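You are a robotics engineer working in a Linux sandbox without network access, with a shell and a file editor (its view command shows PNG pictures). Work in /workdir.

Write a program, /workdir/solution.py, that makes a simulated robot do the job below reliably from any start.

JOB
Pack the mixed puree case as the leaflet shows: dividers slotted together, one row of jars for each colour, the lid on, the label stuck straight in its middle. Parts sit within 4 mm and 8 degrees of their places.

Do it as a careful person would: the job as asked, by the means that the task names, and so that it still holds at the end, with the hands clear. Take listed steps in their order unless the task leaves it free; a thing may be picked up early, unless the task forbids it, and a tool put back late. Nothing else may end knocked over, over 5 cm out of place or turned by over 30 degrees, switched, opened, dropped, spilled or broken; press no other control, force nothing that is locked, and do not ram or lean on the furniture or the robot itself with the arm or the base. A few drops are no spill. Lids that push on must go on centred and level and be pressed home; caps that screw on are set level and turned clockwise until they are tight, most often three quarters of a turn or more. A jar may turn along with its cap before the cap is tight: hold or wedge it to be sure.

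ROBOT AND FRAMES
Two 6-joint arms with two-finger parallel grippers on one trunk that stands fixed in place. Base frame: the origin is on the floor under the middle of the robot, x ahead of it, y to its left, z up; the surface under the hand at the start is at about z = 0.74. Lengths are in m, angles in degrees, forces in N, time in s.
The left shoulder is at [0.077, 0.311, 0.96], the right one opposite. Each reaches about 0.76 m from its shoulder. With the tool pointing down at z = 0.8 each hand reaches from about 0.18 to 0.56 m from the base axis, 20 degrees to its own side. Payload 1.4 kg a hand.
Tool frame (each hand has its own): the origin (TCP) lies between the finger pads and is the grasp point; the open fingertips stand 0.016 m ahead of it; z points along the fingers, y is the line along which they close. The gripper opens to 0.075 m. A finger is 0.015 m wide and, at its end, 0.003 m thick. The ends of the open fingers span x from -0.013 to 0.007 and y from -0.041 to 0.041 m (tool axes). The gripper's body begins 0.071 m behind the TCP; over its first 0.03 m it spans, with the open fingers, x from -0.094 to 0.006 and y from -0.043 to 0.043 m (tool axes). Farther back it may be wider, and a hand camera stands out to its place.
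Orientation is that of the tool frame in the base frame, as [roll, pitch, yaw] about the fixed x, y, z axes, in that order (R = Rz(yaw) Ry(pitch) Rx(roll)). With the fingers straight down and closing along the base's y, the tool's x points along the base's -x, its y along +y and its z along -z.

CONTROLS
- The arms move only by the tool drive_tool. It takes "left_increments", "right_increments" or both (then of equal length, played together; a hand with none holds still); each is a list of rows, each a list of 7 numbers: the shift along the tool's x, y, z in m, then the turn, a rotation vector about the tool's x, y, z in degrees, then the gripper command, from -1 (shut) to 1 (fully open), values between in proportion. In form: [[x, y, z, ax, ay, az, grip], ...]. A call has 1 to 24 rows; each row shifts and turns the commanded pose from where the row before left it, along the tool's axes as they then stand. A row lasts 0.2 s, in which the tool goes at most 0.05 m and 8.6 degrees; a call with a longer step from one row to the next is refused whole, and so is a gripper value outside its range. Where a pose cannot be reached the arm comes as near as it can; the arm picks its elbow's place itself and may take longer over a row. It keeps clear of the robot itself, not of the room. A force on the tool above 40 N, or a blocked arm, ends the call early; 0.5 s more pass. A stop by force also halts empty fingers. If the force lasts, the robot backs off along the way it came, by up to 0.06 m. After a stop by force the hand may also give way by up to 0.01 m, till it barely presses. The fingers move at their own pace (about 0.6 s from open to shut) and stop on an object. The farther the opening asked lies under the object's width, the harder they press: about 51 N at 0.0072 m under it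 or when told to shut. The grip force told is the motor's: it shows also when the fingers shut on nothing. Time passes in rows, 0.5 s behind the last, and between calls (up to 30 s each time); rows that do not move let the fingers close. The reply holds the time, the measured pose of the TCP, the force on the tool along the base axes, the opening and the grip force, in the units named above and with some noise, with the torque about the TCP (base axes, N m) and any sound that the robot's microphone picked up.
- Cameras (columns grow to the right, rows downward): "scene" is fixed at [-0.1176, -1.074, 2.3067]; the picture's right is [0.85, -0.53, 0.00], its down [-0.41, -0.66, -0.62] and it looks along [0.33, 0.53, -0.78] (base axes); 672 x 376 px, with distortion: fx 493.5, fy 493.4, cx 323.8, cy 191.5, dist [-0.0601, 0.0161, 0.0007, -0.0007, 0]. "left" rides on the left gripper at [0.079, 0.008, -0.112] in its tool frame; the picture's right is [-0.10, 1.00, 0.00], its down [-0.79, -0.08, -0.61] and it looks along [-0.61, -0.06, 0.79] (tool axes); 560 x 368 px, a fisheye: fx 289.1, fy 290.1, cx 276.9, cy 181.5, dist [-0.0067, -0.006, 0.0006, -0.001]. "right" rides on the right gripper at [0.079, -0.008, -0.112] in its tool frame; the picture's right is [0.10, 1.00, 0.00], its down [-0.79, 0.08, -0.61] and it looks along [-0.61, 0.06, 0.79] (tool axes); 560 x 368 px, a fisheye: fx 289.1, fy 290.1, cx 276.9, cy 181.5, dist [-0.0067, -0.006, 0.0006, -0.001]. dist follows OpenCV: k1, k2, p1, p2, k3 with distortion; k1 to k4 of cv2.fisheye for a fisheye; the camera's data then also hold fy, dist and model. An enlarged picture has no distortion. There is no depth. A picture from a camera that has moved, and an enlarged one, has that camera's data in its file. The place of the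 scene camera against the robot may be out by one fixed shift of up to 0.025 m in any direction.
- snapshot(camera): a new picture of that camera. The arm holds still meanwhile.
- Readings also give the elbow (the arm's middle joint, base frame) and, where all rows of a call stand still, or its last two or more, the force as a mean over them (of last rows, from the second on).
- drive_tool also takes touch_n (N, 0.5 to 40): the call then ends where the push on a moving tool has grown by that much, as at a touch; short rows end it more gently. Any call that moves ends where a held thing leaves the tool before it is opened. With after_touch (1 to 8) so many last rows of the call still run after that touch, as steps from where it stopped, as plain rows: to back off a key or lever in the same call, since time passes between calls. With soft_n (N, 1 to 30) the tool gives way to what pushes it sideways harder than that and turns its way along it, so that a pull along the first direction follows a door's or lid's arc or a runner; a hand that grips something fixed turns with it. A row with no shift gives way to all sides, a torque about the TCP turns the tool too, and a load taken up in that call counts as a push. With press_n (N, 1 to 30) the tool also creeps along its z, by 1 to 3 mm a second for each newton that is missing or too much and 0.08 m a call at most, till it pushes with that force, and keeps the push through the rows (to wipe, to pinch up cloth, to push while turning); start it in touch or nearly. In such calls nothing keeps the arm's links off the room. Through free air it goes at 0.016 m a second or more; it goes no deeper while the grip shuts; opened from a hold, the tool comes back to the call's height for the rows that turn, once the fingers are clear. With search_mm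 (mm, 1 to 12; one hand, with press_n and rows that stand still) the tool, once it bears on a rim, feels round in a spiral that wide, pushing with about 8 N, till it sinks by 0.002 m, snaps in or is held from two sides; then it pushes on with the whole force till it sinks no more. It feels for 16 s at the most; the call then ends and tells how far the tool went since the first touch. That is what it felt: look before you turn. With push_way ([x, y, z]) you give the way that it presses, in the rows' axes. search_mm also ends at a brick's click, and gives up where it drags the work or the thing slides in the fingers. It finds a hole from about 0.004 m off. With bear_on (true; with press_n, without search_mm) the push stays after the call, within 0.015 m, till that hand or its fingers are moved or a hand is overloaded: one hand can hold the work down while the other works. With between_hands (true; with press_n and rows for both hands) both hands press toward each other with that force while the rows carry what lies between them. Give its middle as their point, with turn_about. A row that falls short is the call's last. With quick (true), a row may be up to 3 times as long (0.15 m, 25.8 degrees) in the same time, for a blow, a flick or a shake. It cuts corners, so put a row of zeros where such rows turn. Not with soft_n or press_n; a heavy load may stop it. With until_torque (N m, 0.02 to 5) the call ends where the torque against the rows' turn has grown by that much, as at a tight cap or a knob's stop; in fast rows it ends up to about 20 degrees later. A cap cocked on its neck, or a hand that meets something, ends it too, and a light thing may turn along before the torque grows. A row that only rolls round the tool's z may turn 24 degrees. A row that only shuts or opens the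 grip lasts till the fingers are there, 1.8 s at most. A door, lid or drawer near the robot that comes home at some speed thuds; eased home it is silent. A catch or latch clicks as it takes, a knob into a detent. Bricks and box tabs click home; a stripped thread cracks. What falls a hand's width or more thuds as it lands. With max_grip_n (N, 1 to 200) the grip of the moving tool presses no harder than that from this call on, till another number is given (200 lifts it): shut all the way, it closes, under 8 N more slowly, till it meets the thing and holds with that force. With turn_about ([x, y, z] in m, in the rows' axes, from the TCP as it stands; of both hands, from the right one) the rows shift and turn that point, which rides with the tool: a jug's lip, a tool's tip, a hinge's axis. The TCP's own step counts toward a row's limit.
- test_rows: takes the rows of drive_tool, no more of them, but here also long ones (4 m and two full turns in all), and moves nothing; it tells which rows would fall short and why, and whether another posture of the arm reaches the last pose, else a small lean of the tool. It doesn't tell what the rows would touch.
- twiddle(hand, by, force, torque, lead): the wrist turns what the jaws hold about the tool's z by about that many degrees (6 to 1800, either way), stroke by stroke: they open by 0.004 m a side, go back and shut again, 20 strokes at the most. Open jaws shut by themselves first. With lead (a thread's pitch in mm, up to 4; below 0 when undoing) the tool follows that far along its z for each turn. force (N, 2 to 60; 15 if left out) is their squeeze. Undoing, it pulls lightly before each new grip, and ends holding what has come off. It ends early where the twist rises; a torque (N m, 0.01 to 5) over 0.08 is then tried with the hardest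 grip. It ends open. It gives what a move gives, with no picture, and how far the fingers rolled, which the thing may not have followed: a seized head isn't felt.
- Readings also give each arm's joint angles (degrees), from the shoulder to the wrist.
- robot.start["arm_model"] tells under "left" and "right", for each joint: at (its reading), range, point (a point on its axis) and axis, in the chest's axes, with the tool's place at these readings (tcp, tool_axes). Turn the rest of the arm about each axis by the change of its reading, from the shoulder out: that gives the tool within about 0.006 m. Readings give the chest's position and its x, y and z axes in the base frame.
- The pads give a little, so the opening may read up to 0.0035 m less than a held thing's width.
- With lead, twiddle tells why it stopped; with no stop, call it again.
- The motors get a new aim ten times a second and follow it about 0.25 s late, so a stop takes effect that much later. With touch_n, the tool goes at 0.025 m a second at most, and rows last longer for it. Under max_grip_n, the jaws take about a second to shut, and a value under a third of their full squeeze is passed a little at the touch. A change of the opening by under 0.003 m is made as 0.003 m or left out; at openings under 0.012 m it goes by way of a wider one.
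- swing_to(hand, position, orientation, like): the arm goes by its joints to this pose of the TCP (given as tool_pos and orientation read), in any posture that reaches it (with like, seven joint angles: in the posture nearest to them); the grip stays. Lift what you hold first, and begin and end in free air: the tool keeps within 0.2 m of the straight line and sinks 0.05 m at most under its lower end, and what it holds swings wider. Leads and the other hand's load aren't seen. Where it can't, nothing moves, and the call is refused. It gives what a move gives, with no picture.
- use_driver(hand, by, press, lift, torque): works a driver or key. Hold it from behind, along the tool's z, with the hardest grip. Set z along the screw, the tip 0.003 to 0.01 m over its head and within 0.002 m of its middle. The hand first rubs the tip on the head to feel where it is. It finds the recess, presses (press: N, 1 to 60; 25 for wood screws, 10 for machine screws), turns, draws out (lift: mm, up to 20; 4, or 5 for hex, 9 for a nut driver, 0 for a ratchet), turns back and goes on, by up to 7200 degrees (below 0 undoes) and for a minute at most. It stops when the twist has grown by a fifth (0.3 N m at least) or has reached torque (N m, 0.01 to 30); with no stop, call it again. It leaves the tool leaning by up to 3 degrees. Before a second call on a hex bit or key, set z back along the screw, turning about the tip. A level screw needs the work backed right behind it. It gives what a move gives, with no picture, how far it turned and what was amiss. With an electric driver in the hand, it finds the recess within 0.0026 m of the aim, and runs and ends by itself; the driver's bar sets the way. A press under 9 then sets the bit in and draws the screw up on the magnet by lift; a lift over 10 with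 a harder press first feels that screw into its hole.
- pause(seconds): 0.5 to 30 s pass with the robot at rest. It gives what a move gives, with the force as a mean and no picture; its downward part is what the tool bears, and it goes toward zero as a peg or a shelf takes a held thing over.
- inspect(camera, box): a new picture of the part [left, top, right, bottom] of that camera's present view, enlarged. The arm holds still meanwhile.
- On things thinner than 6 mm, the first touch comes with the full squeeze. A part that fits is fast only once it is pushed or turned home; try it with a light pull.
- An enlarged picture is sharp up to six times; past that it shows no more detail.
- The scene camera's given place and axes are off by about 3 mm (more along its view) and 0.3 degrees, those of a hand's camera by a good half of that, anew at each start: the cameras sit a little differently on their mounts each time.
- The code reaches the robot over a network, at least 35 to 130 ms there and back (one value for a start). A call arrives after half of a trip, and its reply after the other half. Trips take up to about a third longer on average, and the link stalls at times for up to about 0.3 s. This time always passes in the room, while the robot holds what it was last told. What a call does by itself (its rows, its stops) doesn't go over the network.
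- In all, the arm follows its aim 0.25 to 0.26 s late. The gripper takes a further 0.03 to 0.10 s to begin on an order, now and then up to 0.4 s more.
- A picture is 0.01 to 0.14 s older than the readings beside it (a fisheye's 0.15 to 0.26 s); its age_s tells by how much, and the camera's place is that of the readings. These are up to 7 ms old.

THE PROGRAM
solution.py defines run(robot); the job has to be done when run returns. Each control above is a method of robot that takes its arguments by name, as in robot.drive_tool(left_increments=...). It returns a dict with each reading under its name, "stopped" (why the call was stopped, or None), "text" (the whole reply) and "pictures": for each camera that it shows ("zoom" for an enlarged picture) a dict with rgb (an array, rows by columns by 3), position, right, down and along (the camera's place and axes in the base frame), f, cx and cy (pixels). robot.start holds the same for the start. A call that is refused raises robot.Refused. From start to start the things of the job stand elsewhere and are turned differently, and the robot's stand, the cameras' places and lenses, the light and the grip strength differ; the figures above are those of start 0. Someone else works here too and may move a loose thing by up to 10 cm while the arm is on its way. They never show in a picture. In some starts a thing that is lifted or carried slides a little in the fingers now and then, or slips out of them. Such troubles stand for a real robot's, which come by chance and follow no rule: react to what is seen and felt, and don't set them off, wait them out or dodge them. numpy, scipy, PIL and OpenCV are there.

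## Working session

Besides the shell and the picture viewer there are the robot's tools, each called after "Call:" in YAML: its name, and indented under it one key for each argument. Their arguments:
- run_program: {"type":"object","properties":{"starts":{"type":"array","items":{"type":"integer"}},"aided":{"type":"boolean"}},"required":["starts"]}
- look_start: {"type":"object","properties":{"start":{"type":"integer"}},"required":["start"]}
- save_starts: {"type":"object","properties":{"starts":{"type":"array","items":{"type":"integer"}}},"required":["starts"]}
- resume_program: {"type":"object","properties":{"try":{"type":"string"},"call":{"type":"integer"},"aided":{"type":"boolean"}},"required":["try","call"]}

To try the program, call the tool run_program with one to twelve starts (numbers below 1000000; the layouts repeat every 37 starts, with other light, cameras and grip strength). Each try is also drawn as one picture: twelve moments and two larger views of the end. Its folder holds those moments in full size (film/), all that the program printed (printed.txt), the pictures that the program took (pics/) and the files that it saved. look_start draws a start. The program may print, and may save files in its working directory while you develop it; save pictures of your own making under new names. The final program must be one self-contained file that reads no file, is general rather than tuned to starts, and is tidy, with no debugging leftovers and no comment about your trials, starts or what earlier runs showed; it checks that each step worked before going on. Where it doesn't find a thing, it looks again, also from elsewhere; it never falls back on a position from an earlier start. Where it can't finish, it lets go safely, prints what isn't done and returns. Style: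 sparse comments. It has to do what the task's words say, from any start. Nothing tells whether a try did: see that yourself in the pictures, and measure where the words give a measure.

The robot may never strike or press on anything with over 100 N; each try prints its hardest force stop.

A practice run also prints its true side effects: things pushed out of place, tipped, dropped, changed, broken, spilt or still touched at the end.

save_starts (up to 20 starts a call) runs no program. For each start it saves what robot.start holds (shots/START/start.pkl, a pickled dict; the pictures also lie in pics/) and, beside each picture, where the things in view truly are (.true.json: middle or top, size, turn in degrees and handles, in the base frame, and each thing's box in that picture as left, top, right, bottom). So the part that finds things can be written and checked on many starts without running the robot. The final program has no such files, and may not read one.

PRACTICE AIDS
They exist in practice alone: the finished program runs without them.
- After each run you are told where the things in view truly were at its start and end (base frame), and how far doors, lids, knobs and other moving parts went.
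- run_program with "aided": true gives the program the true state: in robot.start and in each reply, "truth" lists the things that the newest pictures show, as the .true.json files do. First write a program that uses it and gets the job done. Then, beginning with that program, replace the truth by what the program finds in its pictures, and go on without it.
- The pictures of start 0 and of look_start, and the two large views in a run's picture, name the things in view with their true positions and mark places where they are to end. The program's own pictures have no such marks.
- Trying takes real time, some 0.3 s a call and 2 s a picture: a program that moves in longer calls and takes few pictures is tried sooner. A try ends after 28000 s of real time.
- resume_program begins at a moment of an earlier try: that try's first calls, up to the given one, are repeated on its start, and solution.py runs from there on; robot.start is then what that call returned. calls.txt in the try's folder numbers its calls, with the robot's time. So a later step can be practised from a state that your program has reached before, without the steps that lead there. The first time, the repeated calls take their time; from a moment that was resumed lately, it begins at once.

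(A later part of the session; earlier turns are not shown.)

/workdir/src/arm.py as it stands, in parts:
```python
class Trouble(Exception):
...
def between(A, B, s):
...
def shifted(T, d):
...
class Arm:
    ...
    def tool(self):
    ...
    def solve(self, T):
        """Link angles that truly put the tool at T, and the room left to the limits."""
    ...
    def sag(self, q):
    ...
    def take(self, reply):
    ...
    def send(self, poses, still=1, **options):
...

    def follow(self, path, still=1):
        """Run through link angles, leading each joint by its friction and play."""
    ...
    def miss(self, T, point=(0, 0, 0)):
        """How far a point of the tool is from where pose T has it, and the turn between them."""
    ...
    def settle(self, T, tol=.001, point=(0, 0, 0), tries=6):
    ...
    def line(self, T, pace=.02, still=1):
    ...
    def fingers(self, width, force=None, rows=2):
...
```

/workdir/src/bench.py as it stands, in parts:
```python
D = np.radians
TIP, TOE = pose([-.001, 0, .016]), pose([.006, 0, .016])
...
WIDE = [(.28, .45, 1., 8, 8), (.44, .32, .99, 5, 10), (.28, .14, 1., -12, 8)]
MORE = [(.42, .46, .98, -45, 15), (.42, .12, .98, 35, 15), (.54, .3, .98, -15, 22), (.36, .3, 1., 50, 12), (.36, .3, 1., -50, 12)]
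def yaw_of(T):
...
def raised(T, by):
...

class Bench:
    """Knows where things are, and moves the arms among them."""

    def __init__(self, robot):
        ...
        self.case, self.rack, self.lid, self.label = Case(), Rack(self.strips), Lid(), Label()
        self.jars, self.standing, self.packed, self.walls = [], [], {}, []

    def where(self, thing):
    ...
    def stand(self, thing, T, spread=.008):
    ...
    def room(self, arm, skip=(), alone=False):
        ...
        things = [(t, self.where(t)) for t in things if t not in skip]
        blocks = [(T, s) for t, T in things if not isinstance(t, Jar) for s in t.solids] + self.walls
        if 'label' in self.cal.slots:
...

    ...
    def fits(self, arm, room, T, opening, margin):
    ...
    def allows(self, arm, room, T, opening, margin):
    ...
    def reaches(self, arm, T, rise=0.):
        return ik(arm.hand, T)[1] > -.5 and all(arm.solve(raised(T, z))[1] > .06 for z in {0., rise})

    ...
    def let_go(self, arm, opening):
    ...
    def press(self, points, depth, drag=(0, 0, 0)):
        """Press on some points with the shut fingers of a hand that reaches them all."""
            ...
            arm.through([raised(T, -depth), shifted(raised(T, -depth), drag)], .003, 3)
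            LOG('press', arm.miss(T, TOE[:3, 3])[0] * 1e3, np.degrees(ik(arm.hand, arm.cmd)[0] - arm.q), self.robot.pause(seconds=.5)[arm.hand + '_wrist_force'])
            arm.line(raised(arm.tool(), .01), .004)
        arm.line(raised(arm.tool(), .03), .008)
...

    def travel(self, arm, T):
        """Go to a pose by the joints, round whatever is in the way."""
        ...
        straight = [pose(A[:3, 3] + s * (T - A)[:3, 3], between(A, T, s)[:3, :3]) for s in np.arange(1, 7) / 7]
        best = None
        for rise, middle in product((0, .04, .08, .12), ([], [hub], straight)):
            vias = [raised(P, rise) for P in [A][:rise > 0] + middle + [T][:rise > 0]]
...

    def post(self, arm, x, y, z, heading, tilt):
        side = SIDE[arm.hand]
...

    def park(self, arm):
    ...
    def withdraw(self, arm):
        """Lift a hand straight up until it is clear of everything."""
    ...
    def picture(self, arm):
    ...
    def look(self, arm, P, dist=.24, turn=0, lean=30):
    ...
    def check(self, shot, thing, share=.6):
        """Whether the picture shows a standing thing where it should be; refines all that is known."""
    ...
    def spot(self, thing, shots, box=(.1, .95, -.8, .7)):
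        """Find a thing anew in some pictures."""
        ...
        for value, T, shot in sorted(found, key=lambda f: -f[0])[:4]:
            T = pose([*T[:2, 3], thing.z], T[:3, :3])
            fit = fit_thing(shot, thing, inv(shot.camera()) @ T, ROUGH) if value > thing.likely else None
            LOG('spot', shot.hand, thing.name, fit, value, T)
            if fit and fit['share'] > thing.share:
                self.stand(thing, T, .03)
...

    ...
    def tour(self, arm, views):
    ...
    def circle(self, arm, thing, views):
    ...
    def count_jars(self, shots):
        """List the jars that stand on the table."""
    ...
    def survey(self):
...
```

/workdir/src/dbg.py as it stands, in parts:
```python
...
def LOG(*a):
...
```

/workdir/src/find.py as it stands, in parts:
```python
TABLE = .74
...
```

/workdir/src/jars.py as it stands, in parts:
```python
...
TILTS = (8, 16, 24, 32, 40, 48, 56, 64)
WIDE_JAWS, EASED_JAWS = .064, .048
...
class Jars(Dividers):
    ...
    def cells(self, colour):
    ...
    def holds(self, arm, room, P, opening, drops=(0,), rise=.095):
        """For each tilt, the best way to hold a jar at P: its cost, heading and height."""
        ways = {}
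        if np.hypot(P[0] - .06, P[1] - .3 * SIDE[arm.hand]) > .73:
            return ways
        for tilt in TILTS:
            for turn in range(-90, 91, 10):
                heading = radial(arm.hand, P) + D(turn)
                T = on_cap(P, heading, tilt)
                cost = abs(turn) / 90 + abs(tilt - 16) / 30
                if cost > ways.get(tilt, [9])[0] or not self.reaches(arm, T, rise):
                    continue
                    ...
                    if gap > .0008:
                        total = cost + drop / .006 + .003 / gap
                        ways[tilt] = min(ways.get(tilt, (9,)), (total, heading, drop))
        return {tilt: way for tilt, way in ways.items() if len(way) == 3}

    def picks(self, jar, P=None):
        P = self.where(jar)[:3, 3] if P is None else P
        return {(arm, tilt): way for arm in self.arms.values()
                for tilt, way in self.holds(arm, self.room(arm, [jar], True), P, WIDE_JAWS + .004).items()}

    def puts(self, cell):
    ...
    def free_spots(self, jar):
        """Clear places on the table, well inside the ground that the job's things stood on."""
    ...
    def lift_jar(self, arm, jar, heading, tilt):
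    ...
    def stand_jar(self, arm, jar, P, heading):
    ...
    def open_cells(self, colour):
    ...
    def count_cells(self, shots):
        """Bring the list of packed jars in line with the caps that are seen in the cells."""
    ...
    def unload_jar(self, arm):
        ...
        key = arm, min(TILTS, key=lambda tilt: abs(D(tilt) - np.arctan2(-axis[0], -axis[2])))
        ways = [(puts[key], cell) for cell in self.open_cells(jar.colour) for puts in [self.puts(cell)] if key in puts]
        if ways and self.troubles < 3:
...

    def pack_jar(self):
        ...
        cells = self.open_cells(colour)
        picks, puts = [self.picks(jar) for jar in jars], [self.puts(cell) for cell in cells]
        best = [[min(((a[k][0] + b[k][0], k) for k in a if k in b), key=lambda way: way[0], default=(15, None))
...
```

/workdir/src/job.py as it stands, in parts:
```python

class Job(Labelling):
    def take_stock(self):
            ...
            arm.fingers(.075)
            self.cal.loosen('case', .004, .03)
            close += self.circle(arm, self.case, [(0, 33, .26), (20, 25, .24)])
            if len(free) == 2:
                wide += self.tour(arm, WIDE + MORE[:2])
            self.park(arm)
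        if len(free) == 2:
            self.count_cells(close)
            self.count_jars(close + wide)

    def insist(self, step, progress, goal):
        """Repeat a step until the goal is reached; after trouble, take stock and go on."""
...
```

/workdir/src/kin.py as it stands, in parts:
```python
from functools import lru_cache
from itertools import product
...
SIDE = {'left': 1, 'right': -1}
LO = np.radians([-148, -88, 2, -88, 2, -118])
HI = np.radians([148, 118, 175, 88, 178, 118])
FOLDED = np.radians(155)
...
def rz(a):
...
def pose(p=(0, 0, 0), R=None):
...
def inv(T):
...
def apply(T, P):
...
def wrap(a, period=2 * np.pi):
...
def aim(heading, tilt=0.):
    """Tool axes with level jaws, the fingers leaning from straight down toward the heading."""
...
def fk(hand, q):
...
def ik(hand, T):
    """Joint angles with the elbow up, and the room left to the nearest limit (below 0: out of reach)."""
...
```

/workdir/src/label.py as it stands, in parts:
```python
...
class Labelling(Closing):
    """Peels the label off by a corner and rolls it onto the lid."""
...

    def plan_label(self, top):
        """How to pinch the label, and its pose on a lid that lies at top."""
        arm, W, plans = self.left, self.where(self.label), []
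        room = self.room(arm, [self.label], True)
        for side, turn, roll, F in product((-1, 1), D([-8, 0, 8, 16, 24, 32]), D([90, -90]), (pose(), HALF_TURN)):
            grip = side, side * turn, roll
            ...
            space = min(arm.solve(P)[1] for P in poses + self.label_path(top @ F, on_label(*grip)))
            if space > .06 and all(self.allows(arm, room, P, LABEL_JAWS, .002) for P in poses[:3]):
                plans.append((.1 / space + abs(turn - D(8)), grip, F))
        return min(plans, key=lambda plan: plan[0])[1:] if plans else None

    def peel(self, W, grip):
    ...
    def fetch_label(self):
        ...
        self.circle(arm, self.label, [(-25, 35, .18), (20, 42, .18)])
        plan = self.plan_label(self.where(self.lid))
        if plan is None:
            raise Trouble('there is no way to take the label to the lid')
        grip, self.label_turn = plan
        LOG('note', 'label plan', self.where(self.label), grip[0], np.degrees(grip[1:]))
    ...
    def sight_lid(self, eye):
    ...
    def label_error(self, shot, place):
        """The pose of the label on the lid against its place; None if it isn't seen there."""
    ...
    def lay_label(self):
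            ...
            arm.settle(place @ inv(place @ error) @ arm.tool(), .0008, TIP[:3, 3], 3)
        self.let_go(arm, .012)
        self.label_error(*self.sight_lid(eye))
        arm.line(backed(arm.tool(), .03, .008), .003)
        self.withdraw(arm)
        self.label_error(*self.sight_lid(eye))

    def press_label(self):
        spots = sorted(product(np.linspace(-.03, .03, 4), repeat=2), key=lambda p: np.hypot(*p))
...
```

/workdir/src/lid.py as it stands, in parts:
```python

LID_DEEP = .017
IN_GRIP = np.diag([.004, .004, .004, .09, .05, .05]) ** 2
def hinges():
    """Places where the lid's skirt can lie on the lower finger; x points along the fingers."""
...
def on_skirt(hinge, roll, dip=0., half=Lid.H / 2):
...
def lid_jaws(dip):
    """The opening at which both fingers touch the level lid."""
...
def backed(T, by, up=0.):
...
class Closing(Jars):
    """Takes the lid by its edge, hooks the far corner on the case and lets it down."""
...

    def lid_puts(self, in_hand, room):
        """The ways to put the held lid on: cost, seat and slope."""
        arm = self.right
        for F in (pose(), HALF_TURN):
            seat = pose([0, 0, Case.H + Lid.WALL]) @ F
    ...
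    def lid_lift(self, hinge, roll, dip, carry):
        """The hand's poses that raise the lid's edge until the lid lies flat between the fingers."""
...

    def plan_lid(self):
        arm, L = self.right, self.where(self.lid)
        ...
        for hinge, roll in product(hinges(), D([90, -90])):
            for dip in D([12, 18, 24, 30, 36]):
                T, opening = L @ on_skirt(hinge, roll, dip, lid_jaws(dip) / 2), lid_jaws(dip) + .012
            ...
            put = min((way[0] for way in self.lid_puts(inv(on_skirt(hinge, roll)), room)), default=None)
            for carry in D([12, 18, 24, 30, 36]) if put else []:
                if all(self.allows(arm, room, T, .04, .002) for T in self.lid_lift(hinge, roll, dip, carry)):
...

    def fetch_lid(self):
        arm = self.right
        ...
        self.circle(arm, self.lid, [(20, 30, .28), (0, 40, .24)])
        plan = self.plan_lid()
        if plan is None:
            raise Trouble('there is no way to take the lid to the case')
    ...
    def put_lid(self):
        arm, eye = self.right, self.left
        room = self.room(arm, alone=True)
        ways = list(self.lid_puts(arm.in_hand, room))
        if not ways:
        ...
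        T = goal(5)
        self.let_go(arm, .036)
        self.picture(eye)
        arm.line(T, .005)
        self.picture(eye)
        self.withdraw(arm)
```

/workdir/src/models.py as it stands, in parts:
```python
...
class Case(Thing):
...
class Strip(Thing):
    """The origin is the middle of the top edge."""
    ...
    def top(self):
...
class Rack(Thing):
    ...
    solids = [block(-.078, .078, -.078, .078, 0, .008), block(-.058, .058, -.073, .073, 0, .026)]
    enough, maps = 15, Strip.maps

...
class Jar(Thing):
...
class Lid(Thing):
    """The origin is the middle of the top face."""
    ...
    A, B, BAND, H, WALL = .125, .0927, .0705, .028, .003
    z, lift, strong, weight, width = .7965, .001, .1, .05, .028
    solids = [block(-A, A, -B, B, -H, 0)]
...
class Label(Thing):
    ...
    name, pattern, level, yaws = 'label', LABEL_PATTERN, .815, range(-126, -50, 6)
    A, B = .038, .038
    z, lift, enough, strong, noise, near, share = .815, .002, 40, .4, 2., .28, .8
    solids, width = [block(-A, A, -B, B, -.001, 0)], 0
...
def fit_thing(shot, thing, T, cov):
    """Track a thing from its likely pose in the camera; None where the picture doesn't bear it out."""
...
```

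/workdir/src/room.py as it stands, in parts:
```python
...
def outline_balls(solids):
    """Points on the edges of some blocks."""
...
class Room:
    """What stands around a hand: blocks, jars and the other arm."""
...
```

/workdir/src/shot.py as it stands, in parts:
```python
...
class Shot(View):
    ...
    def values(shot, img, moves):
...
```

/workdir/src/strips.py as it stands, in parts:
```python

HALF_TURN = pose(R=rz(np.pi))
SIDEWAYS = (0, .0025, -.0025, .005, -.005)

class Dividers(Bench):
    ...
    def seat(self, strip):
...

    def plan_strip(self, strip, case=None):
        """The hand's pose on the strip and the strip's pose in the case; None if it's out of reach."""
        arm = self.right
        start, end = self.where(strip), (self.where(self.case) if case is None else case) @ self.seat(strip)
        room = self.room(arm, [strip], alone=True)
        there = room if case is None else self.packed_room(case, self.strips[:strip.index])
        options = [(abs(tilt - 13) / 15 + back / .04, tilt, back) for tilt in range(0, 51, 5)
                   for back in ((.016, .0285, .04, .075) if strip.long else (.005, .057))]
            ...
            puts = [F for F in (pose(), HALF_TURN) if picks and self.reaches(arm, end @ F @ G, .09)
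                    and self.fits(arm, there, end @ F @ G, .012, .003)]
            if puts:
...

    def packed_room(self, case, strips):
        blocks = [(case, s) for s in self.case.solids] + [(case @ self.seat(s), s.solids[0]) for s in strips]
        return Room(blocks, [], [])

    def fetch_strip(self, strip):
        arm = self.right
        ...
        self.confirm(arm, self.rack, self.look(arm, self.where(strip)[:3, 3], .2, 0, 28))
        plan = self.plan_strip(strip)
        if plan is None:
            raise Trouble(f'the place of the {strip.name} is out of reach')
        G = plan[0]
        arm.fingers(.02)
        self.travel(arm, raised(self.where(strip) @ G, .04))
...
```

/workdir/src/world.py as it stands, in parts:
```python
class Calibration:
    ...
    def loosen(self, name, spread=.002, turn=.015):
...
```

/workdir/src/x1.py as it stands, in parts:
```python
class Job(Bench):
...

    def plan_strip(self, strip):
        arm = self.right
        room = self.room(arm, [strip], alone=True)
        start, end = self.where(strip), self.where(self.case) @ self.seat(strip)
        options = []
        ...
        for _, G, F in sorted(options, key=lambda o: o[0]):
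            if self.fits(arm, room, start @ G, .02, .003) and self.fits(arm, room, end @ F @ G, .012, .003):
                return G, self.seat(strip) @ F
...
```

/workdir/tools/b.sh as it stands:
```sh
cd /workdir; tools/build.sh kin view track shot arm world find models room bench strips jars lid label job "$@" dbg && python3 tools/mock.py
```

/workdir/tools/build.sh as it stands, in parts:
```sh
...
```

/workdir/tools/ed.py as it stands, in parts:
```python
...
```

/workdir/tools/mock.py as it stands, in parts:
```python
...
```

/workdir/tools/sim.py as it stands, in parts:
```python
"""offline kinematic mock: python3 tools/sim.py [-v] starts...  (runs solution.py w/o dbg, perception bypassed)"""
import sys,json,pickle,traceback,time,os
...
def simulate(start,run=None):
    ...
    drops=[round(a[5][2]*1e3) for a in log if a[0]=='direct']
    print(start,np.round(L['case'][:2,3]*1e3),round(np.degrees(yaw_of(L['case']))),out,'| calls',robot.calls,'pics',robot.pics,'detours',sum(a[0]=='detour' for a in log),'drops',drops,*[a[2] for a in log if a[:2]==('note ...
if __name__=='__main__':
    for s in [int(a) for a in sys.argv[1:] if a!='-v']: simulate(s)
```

```bash
cd /workdir/tools && python3 - <<'E'
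from ed import sub
s=open('/workdir/src/bench.py').read()
a=s.index("        best = None\n        for rise, middle");b=s.index("    def post(")
s=s[:a]+'''
        def routes():
            for rise, middle in product((0, .04, .08, .12), ([], [hub], straight)):
                vias = [raised(P, rise) for P in [A][:rise > 0] + middle + [T][:rise > 0]]
                yield joint_path(arm.hand, [a] + [q for q, space in map(arm.solve, vias) if space > 0] + [b])
            rng = np.random.default_rng(0)
            for _ in range(150):
                bow = np.sin(np.linspace(0, np.pi, len(best) + 1))[1:, None] ** rng.uniform(.6, 1.5) * rng.normal(0, .12, 6)
                yield np.clip(best + bow, np.minimum(LO + .05, best), np.maximum(np.minimum(HI - .05, FOLDED), best))
        best, widest = None, -1
        for path in routes():
            gap = min(self.gap(arm, room, q) for q in path)
            if gap > widest:
                best, widest = path, gap
            if widest >= need:
                break
        if widest < min(need, .004) - .002:
            raise Trouble('there is no free way for the arm')
        arm.follow(best, still=2)

'''+s[b:]
s=s.replace('''class Bench:''','''def joint_path(hand, stops):
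    path = []
    for p, q in zip(stops, stops[1:]):
        far = np.linalg.norm(fk(hand, q)[:3, 3] - fk(hand, p)[:3, 3])
        n = int(max(abs(q - p).max() / .09, far / .03)) + 2
        s = np.arange(1, n + 1) / n
        path += [p + (q - p) * k for k in .5 * s + .5 * s * s * (3 - 2 * s)]
    return np.array(path)


class Bench:''')
s=s.replace("arm.solve(raised(T, z))[1] > .06 for z","arm.solve(raised(T, z))[1] > self.margin for z")
s=s.replace("self.jars, self.standing, self.packed, self.walls = [], [], {}, []","self.jars, self.standing, self.packed, self.margin = [], [], {}, .06")
s=s.replace(" for s in t.solids] + self.walls"," for s in t.solids]")
open('/workdir/src/bench.py','w').write(s)
sub('src/lid.py',"for dip in D([12, 18, 24, 30, 36]):","for dip in DIPS:","for carry in D([12, 18, 24, 30, 36]) if put","for carry in DIPS if put","LID_DEEP = .017","LID_DEEP, DIPS = .017, D([12, 18, 24, 30, 36, 42])")
sub('src/strips.py','''    def plan_strip(self, strip, case=None):''','''    def plan_strip(self, strip):''',
'''(self.where(self.case) if case is None else case) @ self.seat(strip)''','''self.where(self.case) @ self.seat(strip)''',
'''        there = room if case is None else self.packed_room(case, self.strips[:strip.index])
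''','','self.fits(arm, there, end','self.fits(arm, room, end',
'''    def packed_room(self, case, strips):
        blocks = [(case, s) for s in self.case.solids] + [(case @ self.seat(s), s.solids[0]) for s in strips]
        return Room(blocks, [], [])

''','')
sub('src/jars.py','''        ways = {}
        if np.hypot(P[0] - .06, P[1] - .3 * SIDE[arm.hand]) > .73:
            return ways
        for tilt in TILTS:
            for turn in range(-90, 91, 10):
''','''        for tilt in TILTS if np.hypot(P[0] - .06, P[1] - .3 * SIDE[arm.hand]) < .73 else ():
            best = 9,
            for turn in sorted(range(-90, 91, 10), key=abs):
''','''if cost > ways.get(tilt, [9])[0] or''','''if cost > best[0] or''','''                        total = cost + drop / .006 + .003 / gap
                        ways[tilt] = min(ways.get(tilt, (9,)), (total, heading, drop))
        return {tilt: way for tilt, way in ways.items() if len(way) == 3}
''','''                        best = min(best, (cost + drop / .006 + .003 / gap, heading, drop))
            if len(best) == 3:
                yield (arm, tilt), best
''','''        return {(arm, tilt): way for arm in self.arms.values()
                for tilt, way in self.holds(arm, self.room(arm, [jar], True), P, WIDE_JAWS + .004).items()}
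''','''        return dict(way for arm in self.arms.values() for way in self.holds(arm, self.room(arm, [jar], True), P, WIDE_JAWS + .004))
''','''        return {(arm, tilt): way for arm in self.arms.values()
                for tilt, way in self.holds(arm, self.room(arm, alone=True), P, EASED_JAWS - .002, np.arange(0, .019, .003), .09).items()}
''','''        for arm in (self.right, self.left):
            yield from self.holds(arm, self.room(arm, alone=True), P, EASED_JAWS - .002, np.arange(0, .019, .003), .09)
''',"for puts in [self.puts(cell)]","for puts in [dict(self.puts(cell))]","[self.puts(cell) for cell in cells]","[dict(self.puts(cell)) for cell in cells]")
E
./b.sh x3; cat > t_map.py <<'E'
from sim import *
g['LOG']=lambda *a:None
def test(job,L,C,what):
    job.standing=[];job.packed={};job.rack.strips=list(job.strips)
    for t in (job.rack,job.lid,job.label): job.stand(t,L[t.name])
    job.stand(job.case,C);job.far_side=np.sign(C[0,1]+.3*C[1,1]);out=''
    job.jars=[Jar(c,i) for c in Jar.HUES for i in range(4)];ok=True
    for s in job.strips:
        if 's' in what: ok=ok and job.plan_strip(s) is not None
        job.rack.strips.remove(s);job.packed[s]=job.seat(s)
    if not ok: return 's'
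    for c in range(3):
        for k in range(4): job.packed[job.jars[4*c+k]]=job.cells(job.jars[4*c].colour)[k]
        for k in range(4):
            j=job.jars[4*c+k];cell=job.packed.pop(j)
            if 'j' in what and next(job.puts(cell),None) is None: return 'j'
            job.packed[j]=cell
    if 'b' in what and job.plan_label(C@pose([0,0,.078])) is None: return 'b'
    if 'l' in what and job.plan_lid() is None: return 'l'
    return '.'
if __name__=='__main__':
    st=int(sys.argv[1]);r=Fake(st);job=Job(r);r.job=job;L=layout(st);job.margin=.08;t=time.time()
    yaws=[float(v) for v in sys.argv[3:]]
    print('y=',*['%-9s'%y for y in yaws],'(each: y from 0 to -.21 by .03)')
    for x in np.arange(.36,.59,.03):
        print('%.2f'%x,*[''.join(test(job,L,pose([x,y,.74],rz(D(yaw))),sys.argv[2]) for y in np.arange(0,-.22,-.03))+' ' for yaw in yaws],flush=True)
    print(time.time()-t)
E
export OMP_NUM_THREADS=1; (timeout 550 python3 t_map.py 12 sjb 90 75 105 > /tmp/a.txt &  timeout 550 python3 t_map.py 18 sjb 0 -15 15 30 > /tmp/b.txt; wait); cat /tmp/a.txt /tmp/b.txt
```

```text
ok
y= 90.0      75.0      105.0     (each: y from 0 to -.21 by .03)
0.36 ........  ........  ........ 
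0.39 ........  ........  ........ 
0.42 ........  ........  ........ 
0.45 ........  ........  ........ 
0.48 ........  s.......  s....... 
0.51 ........  ss......  sssssss. 
0.54 s....sss  sss.....  ssssssss 
0.57 ssssssss  ssss....  ssssssss 
215.3656566143036
y= 0.0       -15.0     15.0      30.0      (each: y from 0 to -.21 by .03)
0.36 ........  ........  ........  ........ 
0.39 ........  ........  ........  ........ 
0.42 ........  ........  ........  ss...... 
0.45 ........  ......bb  sss.....  ssss.... 
0.48 ss......  ...bbbbb  sssssss.  ssssss.. 
0.51 ssssssss  sbbbbbbb  ssssssss  sssssss. 
0.54 ssssssss  ssssssss  ssssssss  ssssssss 
0.57 ssssssss  ssssssss  ssssssss  ssssssss 
218.01978158950806
```

```bash
cd /workdir/tools && cat > t_map2.py <<'E'
from t_map import *
st=int(sys.argv[1]);r=Fake(st);job=Job(r);r.job=job;L=layout(st);job.margin=.07;t=time.time()
yaws=[90,75,105,0,-15,15];ys=[0,-.05,-.1,-.15];out=['%d lid %s yaws %s, y %s'%(st,L['lid'][:2,3]*1e3,yaws,ys)]
for x in (.36,.40,.44,.48):
    out.append('%.2f '%x+' '.join(''.join(test(job,L,pose([x,y,.74],rz(D(yaw))),'l') for y in ys) for yaw in yaws))
print('\n'.join(out),'%.0fs'%(time.time()-t))
E
export OMP_NUM_THREADS=1; (for s in 9 12; do timeout 280 python3 t_map2.py $s; done > /tmp/a.txt & for s in 2 16; do timeout 280 python3 t_map2.py $s; done > /tmp/b.txt; wait); cat /tmp/a.txt /tmp/b.txt
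```

```text
9 lid [ 553.6 -310.8] yaws [90, 75, 105, 0, -15, 15], y [0, -0.05, -0.1, -0.15]
0.36 lll. llll .... ...l .... ...l
0.40 ll.. llll .... ...l .... ..ll
0.44 .... .lll .... ...l .... ..ll
0.48 .... ..l. .... ...l .... ..ll 144s
12 lid [ 542.6 -472.6] yaws [90, 75, 105, 0, -15, 15], y [0, -0.05, -0.1, -0.15]
0.36 llll llll llll .... .... ....
0.40 llll llll llll .... .... ....
0.44 l..l ll.. .ll. .... .... ....
0.48 .... .... .... .... .... .... 158s
2 lid [ 641.7 -336.2] yaws [90, 75, 105, 0, -15, 15], y [0, -0.05, -0.1, -0.15]
0.36 llll llll l... .... .... ....
0.40 lll. llll .... .... .... ....
0.44 l... .l.. .... .... .... ....
0.48 .... .... .... .... .... .... 180s
16 lid [ 628.1 -463.8] yaws [90, 75, 105, 0, -15, 15], y [0, -0.05, -0.1, -0.15]
0.36 llll llll llll .... .... ....
0.40 llll llll llll .... .... ....
0.44 .... ll.. .... .... .... ....
0.48 .... .... .... .... .... .... 170s
```

```bash
cd /workdir/tools && cat > ../src/shift.py <<'E'


def wall_grips():
    """The hand's poses on the top of the case's walls."""
    c = Case
    places = [(x, (c.B + c.OUTER[1]) / 2, 0) for x in (0, -c.PITCH, c.PITCH, -.09, .09)]
    places += [((c.A + c.OUTER[0]) / 2, y, np.pi / 2) for y in (0, -c.PITCH / 2, c.PITCH / 2, -.06, .06)]
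    for (x, y, heading), F, back, tilt in product(places, (pose(), HALF_TURN), (0, np.pi), D([16, 5, 28, 40])):
        yield F @ pose([x, y, c.H - .013], aim(heading + back, tilt)) @ inv(TIP)


class Shifting(Labelling):
    """Slides the case a little where the hands can't do all the work at its place."""

    def imagine(self, case):
        """A copy of what is known, with the case at another pose."""
        trial = copy(self)
        trial.cal, trial.standing, trial.packed = copy(self.cal), list(self.standing), dict(self.packed)
        trial.cal.x, trial.cal.P = self.cal.x.copy(), self.cal.P.copy()
        trial.cal.put('case', case)
        return trial

    def without_jars(self, case):
        trial = self.imagine(case)
        trial.standing = [thing for thing in self.standing if not isinstance(thing, Jar)]
        return trial

    def workable(self, case, lid_holds, margin):
        """Whether all that is left to do can be done with the case at that pose."""
        trial, arm = self.without_jars(case), self.right
        trial.margin = margin
        for strip in self.strips:
            if strip not in trial.packed:
                if not (trial.strip_seats(strip, inv(arm.in_hand)) if arm.held is strip else trial.plan_strip(strip)):
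                    return False
                trial.packed[strip] = self.seat(strip)
        if not (any(trial.lid_puts(arm.in_hand)) if arm.held is self.lid else any(trial.lid_plans(lid_holds))):
            return False
        for colour in Jar.HUES:
            jars = [jar for jar in self.jars if jar.colour == colour and jar not in self.packed]
            trial.packed.update(zip(jars, self.open_cells(colour)))
            for jar in jars:
                cell = trial.packed.pop(jar)
                if not any(trial.puts(cell)):
                    return False
                trial.packed[jar] = cell
        return any(trial.label_plans(raised(case, Case.H + Lid.WALL)))

    def in_the_way(self, case):
        """The things that the case would meet on its way to a pose."""
        balls = np.concatenate([carry(between(self.where(self.case), case, s), outline_balls(Case.solids)) for s in (.25, .5, .75, 1)])
        met = []
        for thing in self.standing:
            T = self.where(thing)
            if isinstance(thing, Jar):
                if np.hypot(*(balls[:, :2] - T[:2, 3]).T).min() < .04:
                    met.append(thing)
            elif thing is not self.case:
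                if (abs(apply(inv(T), balls[:, :3])[:, :2]) < thing.GROUND).all(1).any():
                    met.append(thing)
        return met

    def plan_shift(self, lid_holds):
        """The nearest pose of the case that suits, the jars in its way, and a hand's grip to slide it by."""
        C, load = self.where(self.case), sum(thing.weight for thing in self.packed)
        turns = range(-24, 25, 8) if load < .4 else [0]
        moves = [(np.hypot(dx, dy) / .04 + abs(turn) / 25, dx, dy, turn) for turn in turns
                 for dx in np.linspace(-.18, .18, 25) for dy in np.linspace(-.12, .12, 9)]
        best = 99, None
        for cost, dx, dy, turn in sorted(moves)[1:]:
            if cost > best[0]:
                break
            T = pose(C[:3, 3] + [dx, dy, 0], rz(D(turn)) @ C[:3, :3])
            met = self.in_the_way(T)
            cost += len(met)
            if cost < best[0] and all(isinstance(thing, Jar) for thing in met) and self.workable(T, lid_holds, .1):
                if self.imagine(C).plan_slide(T, met):
                    best = cost, T
        return best[1]

    def plan_slide(self, case, gone=()):
        """A free hand and its grip on a wall for sliding the case to a pose."""
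        C, load, plans = self.where(self.case), sum(thing.weight for thing in self.packed), []
        way = (inv(C) @ case)[:3, 3]
        for arm in self.arms.values():
            rooms = [trial.room(arm, gone, True) for trial in (self, self.imagine(case))]
            for G in wall_grips() if not arm.held else ():
                if all(self.reaches(arm, T @ G, .04) and self.fits(arm, room, T @ G, .02, .001) for T, room in zip((C, case), rooms)):
                    lever = abs(np.cross(way, G[:3, 3])[2]) / (np.linalg.norm(way) + .001)
                    plans.append(((.3 + load) * lever / .03 + .2 / min(arm.solve(T @ G)[1] for T in (C, case)), arm, G))
        return min(plans, key=lambda plan: plan[0])[1:] if plans else None

    def clear_jar(self, jar, case):
        """Stand a jar where the case won't meet it."""
        picks, later = self.picks(jar), self.imagine(case).free_spots(jar)
        spots = [P for P in self.free_spots(jar) if any((P == Q).all() for Q in later)]
        for P in sorted(spots, key=lambda P: np.linalg.norm(P - self.where(jar)[:3, 3])):
            there = self.picks(jar, P)
            ways = [(picks[key][0] + there[key][0], key) for key in picks if key in there and not key[0].held]
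            if ways:
                arm, tilt = key = min(ways, key=lambda way: way[0])[1]
                self.lift_jar(arm, jar, picks[key][1], tilt)
                return self.stand_jar(arm, jar, P, there[key][1])
        raise Trouble(f'there is nowhere to put the {jar.name}')

    def slide_case(self, case):
        plan = self.plan_slide(case)
        if plan is None:
            raise Trouble('there is no way to slide the case')
        arm, G = plan
        self.park(arm.partner)
        self.cal.loosen('case')
        self.circle(arm, self.case, [(0, 33, .24)])
        C = self.where(self.case)
        LOG('note', 'slide', arm.hand, C, case, G)
        arm.fingers(.02)
        self.travel(arm, raised(C @ G, .04))
        if not self.check(self.picture(arm), self.case, .35):
            raise Trouble('the case is not where it was')
        C = self.where(self.case)
        arm.line(C @ G, .006)
        arm.settle(C @ G, .0015)
        try:
            if not .001 < arm.fingers(0, 40, 4) < .012:
                raise Trouble('the fingers missed the wall of the case')
            arm.line(case @ G, .004)
            LOG('slid', arm.opening, arm.miss(case @ G)[0] * 1e3)
            arm.line(shifted(case @ G, np.clip(arm.miss(case @ G)[0], -.015, .015) * [1, 1, 0]), .003)
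            LOG('slid', arm.miss(case @ G)[0] * 1e3)
        finally:
            arm.relax()
            arm.fingers(.02, rows=3)
            self.stand(self.case, arm.tool() @ inv(G))
        arm.line(raised(arm.tool(), .05), .008)
        arm.fingers(.075)
        self.circle(arm, self.case, [(0, 33, .26), (25, 28, .22)])
        self.park(arm)

    def arrange(self):
        """See to it that the case stands where the hands can finish it."""
        holds = list(self.without_jars(pose()).lid_holds()) if self.lid in self.standing else []
        for _ in range(4):
            if self.workable(self.where(self.case), holds, .07):
                return
            case = self.plan_shift(holds)
            if case is None:
                return
            for jar in self.in_the_way(case):
                self.clear_jar(jar, case)
            self.slide_case(case)
E
python3 - <<'E'
from ed import sub
sub('src/kin.py',"from functools import","from copy import copy\nfrom functools import")
sub('src/arm.py','''    def follow(self, path, still=1):''','''    def relax(self):
        """Stop pushing against whatever holds the hand back."""
        self.take(self.send([fk(self.hand, self.q + self.bias + self.sag(self.q))]))
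        self.way[:] = 0

    def follow(self, path, still=1):''')
sub('src/models.py',"    enough, maps = 15, Strip.maps","    GROUND, enough, maps = (.125, .09), 15, Strip.maps",
"    z, lift, strong, weight, width = .7965, .001, .1, .05, .028","    GROUND, z, lift, strong, weight, width = (.135, .103), .7965, .001, .1, .05, .028",
"    A, B = .038, .038\n","    A, B, GROUND = .038, .038, (.065, .1)\n")
sub('src/bench.py',"""            T = pose([*T[:2, 3], thing.z], T[:3, :3])
            fit =""","""            T = pose([*T[:2, 3], thing.z], T[:3, :3])
            if thing is self.case and thing in self.standing and T[:3, 0] @ self.where(thing)[:3, 0] < 0:
                T = T @ HALF_TURN
            fit =""","ROUGH = ","HALF_TURN = pose(R=rz(np.pi))\nROUGH = ")
s=open('/workdir/src/strips.py').read()
s=s.replace("HALF_TURN = pose(R=rz(np.pi))\n","")
a=s.index("    def plan_strip");b=s.index("    def fetch_strip")
s=s[:a]+'''    def strip_seats(self, strip, G):
        """The strip's poses in the case that a hand at G on it can reach, the best first."""
        arm, C = self.right, self.where(self.case)
        seats = [T for T in (self.seat(strip), self.seat(strip) @ HALF_TURN) if self.reaches(arm, C @ T @ G, .09)
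                 and self.fits(arm, self.room(arm, [strip], True), C @ T @ G, .012, .003)]
        return sorted(seats, key=lambda T: -arm.solve(raised(C @ T @ G, .05))[1])

    def plan_strip(self, strip):
        """The hand's pose on a strip, in a list that is empty if the strip or its place is out of reach."""
        arm, start = self.right, self.where(strip)
        room = self.room(arm, [strip], alone=True)
        options = [(abs(tilt - 13) / 15 + back / .04, tilt, back) for tilt in range(0, 51, 5)
                   for back in ((.016, .0285, .04, .075) if strip.long else (.005, .057))]
        for _, tilt, back in sorted(options):
            G = pose([-back, 0, -.017], aim(0, D(tilt))) @ inv(TIP)
            grips = [F @ G for F in (pose(), HALF_TURN) if self.strip_seats(strip, G)
                     and self.reaches(arm, start @ F @ G, .085) and self.fits(arm, room, start @ F @ G, .02, .003)]
            if grips:
                return sorted(grips, key=lambda G: -arm.solve(start @ G)[1])
        return []

'''+s[b:]
s=s.replace('''        """The hand's pose on a strip, in a list that is empty if the strip or its place is out of reach."""''','''        """The hand's poses on a strip that also reach its place, the best first."""''')
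s=s.replace('''            grips = [F @ G for F in (pose(), HALF_TURN) if self.strip_seats(strip, G)
                     and self''','''            if not self.strip_seats(strip, G):
                continue
            grips = [F @ G for F in (pose(), HALF_TURN) if self''')
s=s.replace('''        plan = self.plan_strip(strip)
        if plan is None:
            raise Trouble(f'the place of the {strip.name} is out of reach')
        G = plan[0]
''','''        grips = self.plan_strip(strip)
        if not grips:
            raise Trouble(f'the place of the {strip.name} is out of reach')
        G = grips[0]
''')
open('/workdir/src/strips.py','w').write(s)

s=open('/workdir/src/lid.py').read()
a=s.index("    def plan_lid");b=s.index("    def fetch_lid")
s=s[:a]+'''    def lid_pick(self, room, hinge, roll):
        """The least dips of the hand for taking the lid at a place and for carrying it off, or None."""
        arm, L = self.right, self.where(self.lid)
        for dip in DIPS:
            T, opening = L @ on_skirt(hinge, roll, dip, lid_jaws(dip) / 2), lid_jaws(dip) + .012
            if all(self.allows(arm, room, P, opening, .002) for P in (T, backed(T, .03, .004), backed(T, .03, .05))):
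                for carry in DIPS:
                    if all(self.allows(arm, room, T, .04, .002) for T in self.lid_lift(hinge, roll, dip, carry)):
                        return dip, carry
                return None
        return None

    def lid_holds(self):
        room = self.room(self.right, [self.lid, self.case], True)
        return [hold for hold in product(hinges(), D([90, -90])) if self.lid_pick(room, *hold)]

    def lid_plans(self, holds):
        room = self.room(self.right, [self.lid], True)
        for hinge, roll in holds:
            put = min((way[0] for way in self.lid_puts(inv(on_skirt(hinge, roll)), room)), default=None)
            dips = put and self.lid_pick(room, hinge, roll)
            if dips:
                yield put + sum(dips) / D(15) + abs(wrap(yaw_of(hinge), np.pi / 2)), hinge, roll, *dips

'''+s[b:]
s=s.replace("        plan = self.plan_lid()\n","        plan = min(self.lid_plans(self.lid_holds()), key=lambda plan: plan[0], default=None)\n")
s=s.replace('''        self.let_go(arm, .036)
        self.picture(eye)
        arm.line(T, .005)
        self.picture(eye)
        self.withdraw(arm)
''','''        self.let_go(arm, .036)
        self.lid.z = self.lid.level = TABLE + Case.H + Lid.WALL
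        self.stand(self.lid, self.where(self.case), .003)
        self.lid_on = True
        arm.line(T, .005)
        self.withdraw(arm)

    def lid_corners(self):
        """Where the lid lies on the case: places near its corners, and its shift from the case's middle."""
        arm = self.right
        arm.fingers(.075)
        for turn in (0, 30, -30):
            C = raised(self.where(self.case), Case.H + Lid.WALL)
            shot = self.look(arm, C[:3, 3], .28, turn, 25)
            spread = np.diag([.005, .005, .009, .06, .05, .03]) ** 2
            fit = fit_thing(shot, self.lid, inv(shot.camera()) @ raised(C, .006), spread)
            LOG('lid on', fit)
            if fit and fit['share'] > .7:
                L = shot.camera() @ fit['T']
                self.stand(self.lid, L, .003)
                return apply(L, [[x, y, 0] for x in (-.1, .1) for y in (-.07, .07)]), (L - C)[:3, 3] * [1, 1, 0]
            if self.spot(self.lid, [shot]):
                self.stand(self.case, self.where(self.lid))
        raise Trouble('the lid is not seen on the case')

    def seat_lid(self):
        """Work the lid down where it rides high, then press it home."""
        self.park(self.left)
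        for _ in range(5):
            corners, shift = self.lid_corners()
            LOG('corners', (corners[:, 2] - self.lid.z) * 1e3, shift * 1e3)
            if corners[:, 2].max() < self.lid.z + .004:
                self.press([corners.mean(0)], .014)
                self.closed = self.lid_corners()[0][:, 2].max() < self.lid.z + .003
                if self.closed:
                    return
            else:
                high = corners[corners[:, 2] > corners[:, 2].max() - .005].mean(0)
                self.press([(high + corners.mean(0)) / 2], .007, -shift * (1 + .004 / (np.linalg.norm(shift) + .001)))
        raise Trouble('the lid does not go home')

    def close_case(self):
        if not self.lid_on:
            if not self.right.held:
                self.fetch_lid()
            self.put_lid()
        self.seat_lid()
''')
s=s.replace('''    def lid_puts(self, in_hand, room):
        """The ways to put the held lid on: cost, seat and slope."""
        arm = self.right
''','''    def lid_puts(self, in_hand, room=None):
        """The ways to put the held lid on: cost, seat and slope."""
        arm, room = self.right, room or self.room(self.right, alone=True)
''').replace('''        room = self.room(arm, alone=True)
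        ways = list(self.lid_puts(arm.in_hand, room))''','''        ways = list(self.lid_puts(arm.in_hand))''')
open('/workdir/src/lid.py','w').write(s)

s=open('/workdir/src/label.py').read()
s=s.replace('''    def plan_label(self, top):
        """How to pinch the label, and its pose on a lid that lies at top."""
        arm, W, plans = self.left, self.where(self.label), []''','''    def label_plans(self, top):
        """The ways to bring the label to a lid that lies at top: cost, pinch and turn on the lid."""
        arm, W = self.left, self.where(self.label)''')
s=s.replace('''                plans.append((.1 / space + abs(turn - D(8)), grip, F))
        return min(plans, key=lambda plan: plan[0])[1:] if plans else None
''','''                yield .1 / space + abs(turn - D(8)), grip, F
''').replace("if space > .06 and","if space > self.margin and").replace("D([-8, 0, 8, 16, 24, 32])","D(range(-8, 41, 8))")
s=s.replace("plan = self.plan_label(self.where(self.lid))","plan = min(self.label_plans(self.where(self.lid)), key=lambda plan: plan[0], default=None)").replace("grip, self.label_turn = plan","_, grip, self.label_turn = plan")
s=s.replace('''        self.let_go(arm, .012)
        self.label_error(*self.sight_lid(eye))
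''','''        self.let_go(arm, .012)
        self.laid = True
''').replace('''        self.withdraw(arm)
        self.label_error(*self.sight_lid(eye))
''','''        self.withdraw(arm)
''')
s=s[:s.index("    def press_label")]+'''    def inspect_label(self):
        """How far the label lies from its place, in metres and in radians."""
        eye = self.right
        eye.fingers(.075)
        self.park(self.left)
        for turn in (0, 35, -35):
            self.circle(eye, self.lid, [(turn, 15, .24)])
            error = self.label_error(*self.sight_lid(eye))
            if error is not None:
                return np.linalg.norm(error[:3, 3]), abs(yaw_of(error))
        raise Trouble('the label is not seen in the middle of the lid')

    def stick_label(self):
        if not self.laid:
            if not self.left.held:
                self.fetch_label()
            self.lay_label()
        self.inspect_label()
        spots = sorted(product(np.linspace(-.03, .03, 4), repeat=2), key=lambda p: np.hypot(*p))
        self.press(apply(self.where(self.lid), [[x, y, 0] for x, y in spots]), .008)
        shift, turn = self.inspect_label()
        self.stuck = True
        if shift > .004 or turn > D(8):
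            print(f'Not done: the label is stuck {shift * 1000:.0f} mm and {np.degrees(turn):.0f} degrees from its place.')
'''
open('/workdir/src/label.py','w').write(s)
sub('src/bench.py',"        self.jars, self.standing, self.packed, self.margin = [], [], {}, .06\n","        self.jars, self.standing, self.packed, self.margin = [], [], {}, .06\n        self.lid_on = self.closed = self.laid = self.stuck = False\n")
sub('src/bench.py',"""            LOG('press', arm.miss(T, TOE[:3, 3])[0] * 1e3, np.degrees(ik(arm.hand, arm.cmd)[0] - arm.q), self.robot.pause(seconds=.5)[arm.hand + '_wrist_force'])
""","""            LOG('press', arm.miss(T, TOE[:3, 3])[0] * 1e3)
""")
sub('src/job.py',"class Job(Labelling)","class Job(Shifting)","""            self.cal.loosen('case', .004, .03)
            close += self.circle(arm, self.case, [(0, 33, .26), (20, 25, .24)])
            if len(free) == 2:
                wide += self.tour(arm, WIDE + MORE[:2])
            self.park(arm)
        if len(free) == 2:
            self.count_cells(close)
            self.count_jars(close + wide)
""","""            if self.lid_on:
                continue
            self.cal.loosen('case', .004, .03)
            close += self.circle(arm, self.case, [(0, 33, .26), (20, 25, .24)])
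            if len(free) == 2:
                wide += self.tour(arm, WIDE + MORE[:2])
            self.park(arm)
        if wide:
            self.count_cells(close)
            self.count_jars(close + wide)
        if not self.lid_on:
            self.arrange()
""")
s=open('/workdir/src/job.py').read()
s=s[:s.index("    def insist")]+'''    def progress(self):
        return len(self.packed) + self.lid_on + self.closed + self.laid + self.stuck

    def next_step(self):
        if any(strip not in self.packed for strip in self.strips):
            return self.pack_strip
        if any(jar not in self.packed for jar in self.jars) and not self.lid_on:
            return self.pack_jar
        return self.stick_label if self.closed else self.close_case

    def work(self):
        """Take the steps in their order; after trouble, take stock and go on."""
        self.survey()
        self.park(self.left)
        self.troubles, prepare = 0, self.arrange
        for _ in range(90):
            before = self.progress()
            try:
                if prepare:
                    prepare()
                prepare = None
                self.next_step()()
            except (Trouble, self.robot.Refused) as why:
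                LOG('note', 'trouble', str(why))
                self.troubles, prepare = self.troubles + 1, self.take_stock
                if self.troubles > 5:
                    raise
            if self.stuck:
                return
            if self.progress() > before:
                self.troubles = 0
        raise Trouble('the work does not get on')
'''
open('/workdir/src/job.py','w').write(s)
E
cat > ../src/x3.py <<'E'


def run(robot):
    global JOB
    job = JOB = Job(robot)
    job.work()
    job.park(job.left)
    job.park(job.right)
E
cat >> stubs.py <<'E'
Closing.lid_corners = lambda self: (apply(raised(self.where(self.case), .078), [[x, y, 0] for x in (-.1, .1) for y in (-.07, .07)]), np.zeros(3))
Labelling.label_error = lambda *a: pose()
E
python3 - <<'E'
from ed import sub
sub('tools/sim.py',"*[a[2] for a in log if a[:2]==('note','trouble')],","*[a[2] for a in log if a[:2]==('note','trouble')],*['slide %s %s %d'%(a[2],np.round((a[4]-a[3])[:2,3]*1e3),np.degrees(wrap(yaw_of(a[4])-yaw_of(a[3])))) for a in log if a[:2]==('note','slide')],'cleared',sum(a[0]=='clear' for a in log),")
sub('src/shift.py',"                self.lift_jar(arm, jar, picks","                LOG('clear', jar.name, P * 1e3)\n                self.lift_jar(arm, jar, picks")
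E
sed -i 's/lid label job/lid label shift job/' b.sh; ./b.sh x3; cat simall.sh both.sh; export OMP_NUM_THREADS=1; timeout 560 python3 sim.py 3 > /tmp/a.txt & timeout 560 python3 sim.py 4 >/tmp/b.txt; wait; cat /tmp/a.txt /tmp/b.txt
```

```text
ok
cd /workdir; export OMP_NUM_THREADS=1 OPENBLAS_NUM_THREADS=1
python3 tools/sim.py 0 1 2 3 4 5 6 7 8 9 > /tmp/s1.txt 2>&1 &
python3 tools/sim.py 10 11 12 13 14 15 16 17 18 19 > /tmp/s2.txt 2>&1; wait; cat /tmp/s1.txt /tmp/s2.txt | cut -c1-${1:-230}
cd /workdir/tools; export OMP_NUM_THREADS=1 OPENBLAS_NUM_THREADS=1
timeout 550 python3 $1 0 1 2 3 4 5 6 7 8 9 > /tmp/a.txt 2>&1 &
timeout 550 python3 $1 10 11 12 13 14 15 16 17 18 19 > /tmp/b.txt 2>&1; wait; cat /tmp/a.txt /tmp/b.txt | cut -c1-${2:-130} | head -40
3 [563. -67.] -2 ok | calls 716 pics 139 detours 0 drops [0, 0, 6, 0, 0, 0, 0, 0, 0, 3, 9, 6] slide right [-45.   0.] -24 cleared 0 62s
4 [414. -52.] 97 ok | calls 723 pics 139 detours 0 drops [0, 0, 0, 0, 0, 0, 0, 0, 0, 0, 6, 9] slide left [60.  0.] 0 cleared 0 66s
```

```bash
cd /workdir/tools && python3 - <<'E'
from ed import sub
sub('src/shift.py',"""        moves = [(np.hypot(dx, dy) / .04 + abs(turn) / 25, dx, dy, turn) for turn in turns
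                 for dx in np.linspace(-.18, .18, 25) for dy in np.linspace(-.12, .12, 9)]
""","""        steps = np.array([0, .015, .03, .044, .06, .08, .1, .125, .15, .18])
        moves = [(np.hypot(dx, dy) / .04 + 1.5 * (np.hypot(dx, dy) > .045) + abs(turn) / 25, dx, dy, turn) for turn in turns
                 for dx in np.r_[steps, -steps[1:]] for dy in (0, .03, -.03, .06, -.06, .1, -.1)]
""")
E
./b.sh x3; cat brief.sh
```

```text
ok
#!/bin/bash
# brief.sh RUN_DIR [pattern]
grep -E " (${2:-note|direct|detour|stopped|width|entered}) " $1/log.txt | cut -c1-${3:-130}
```

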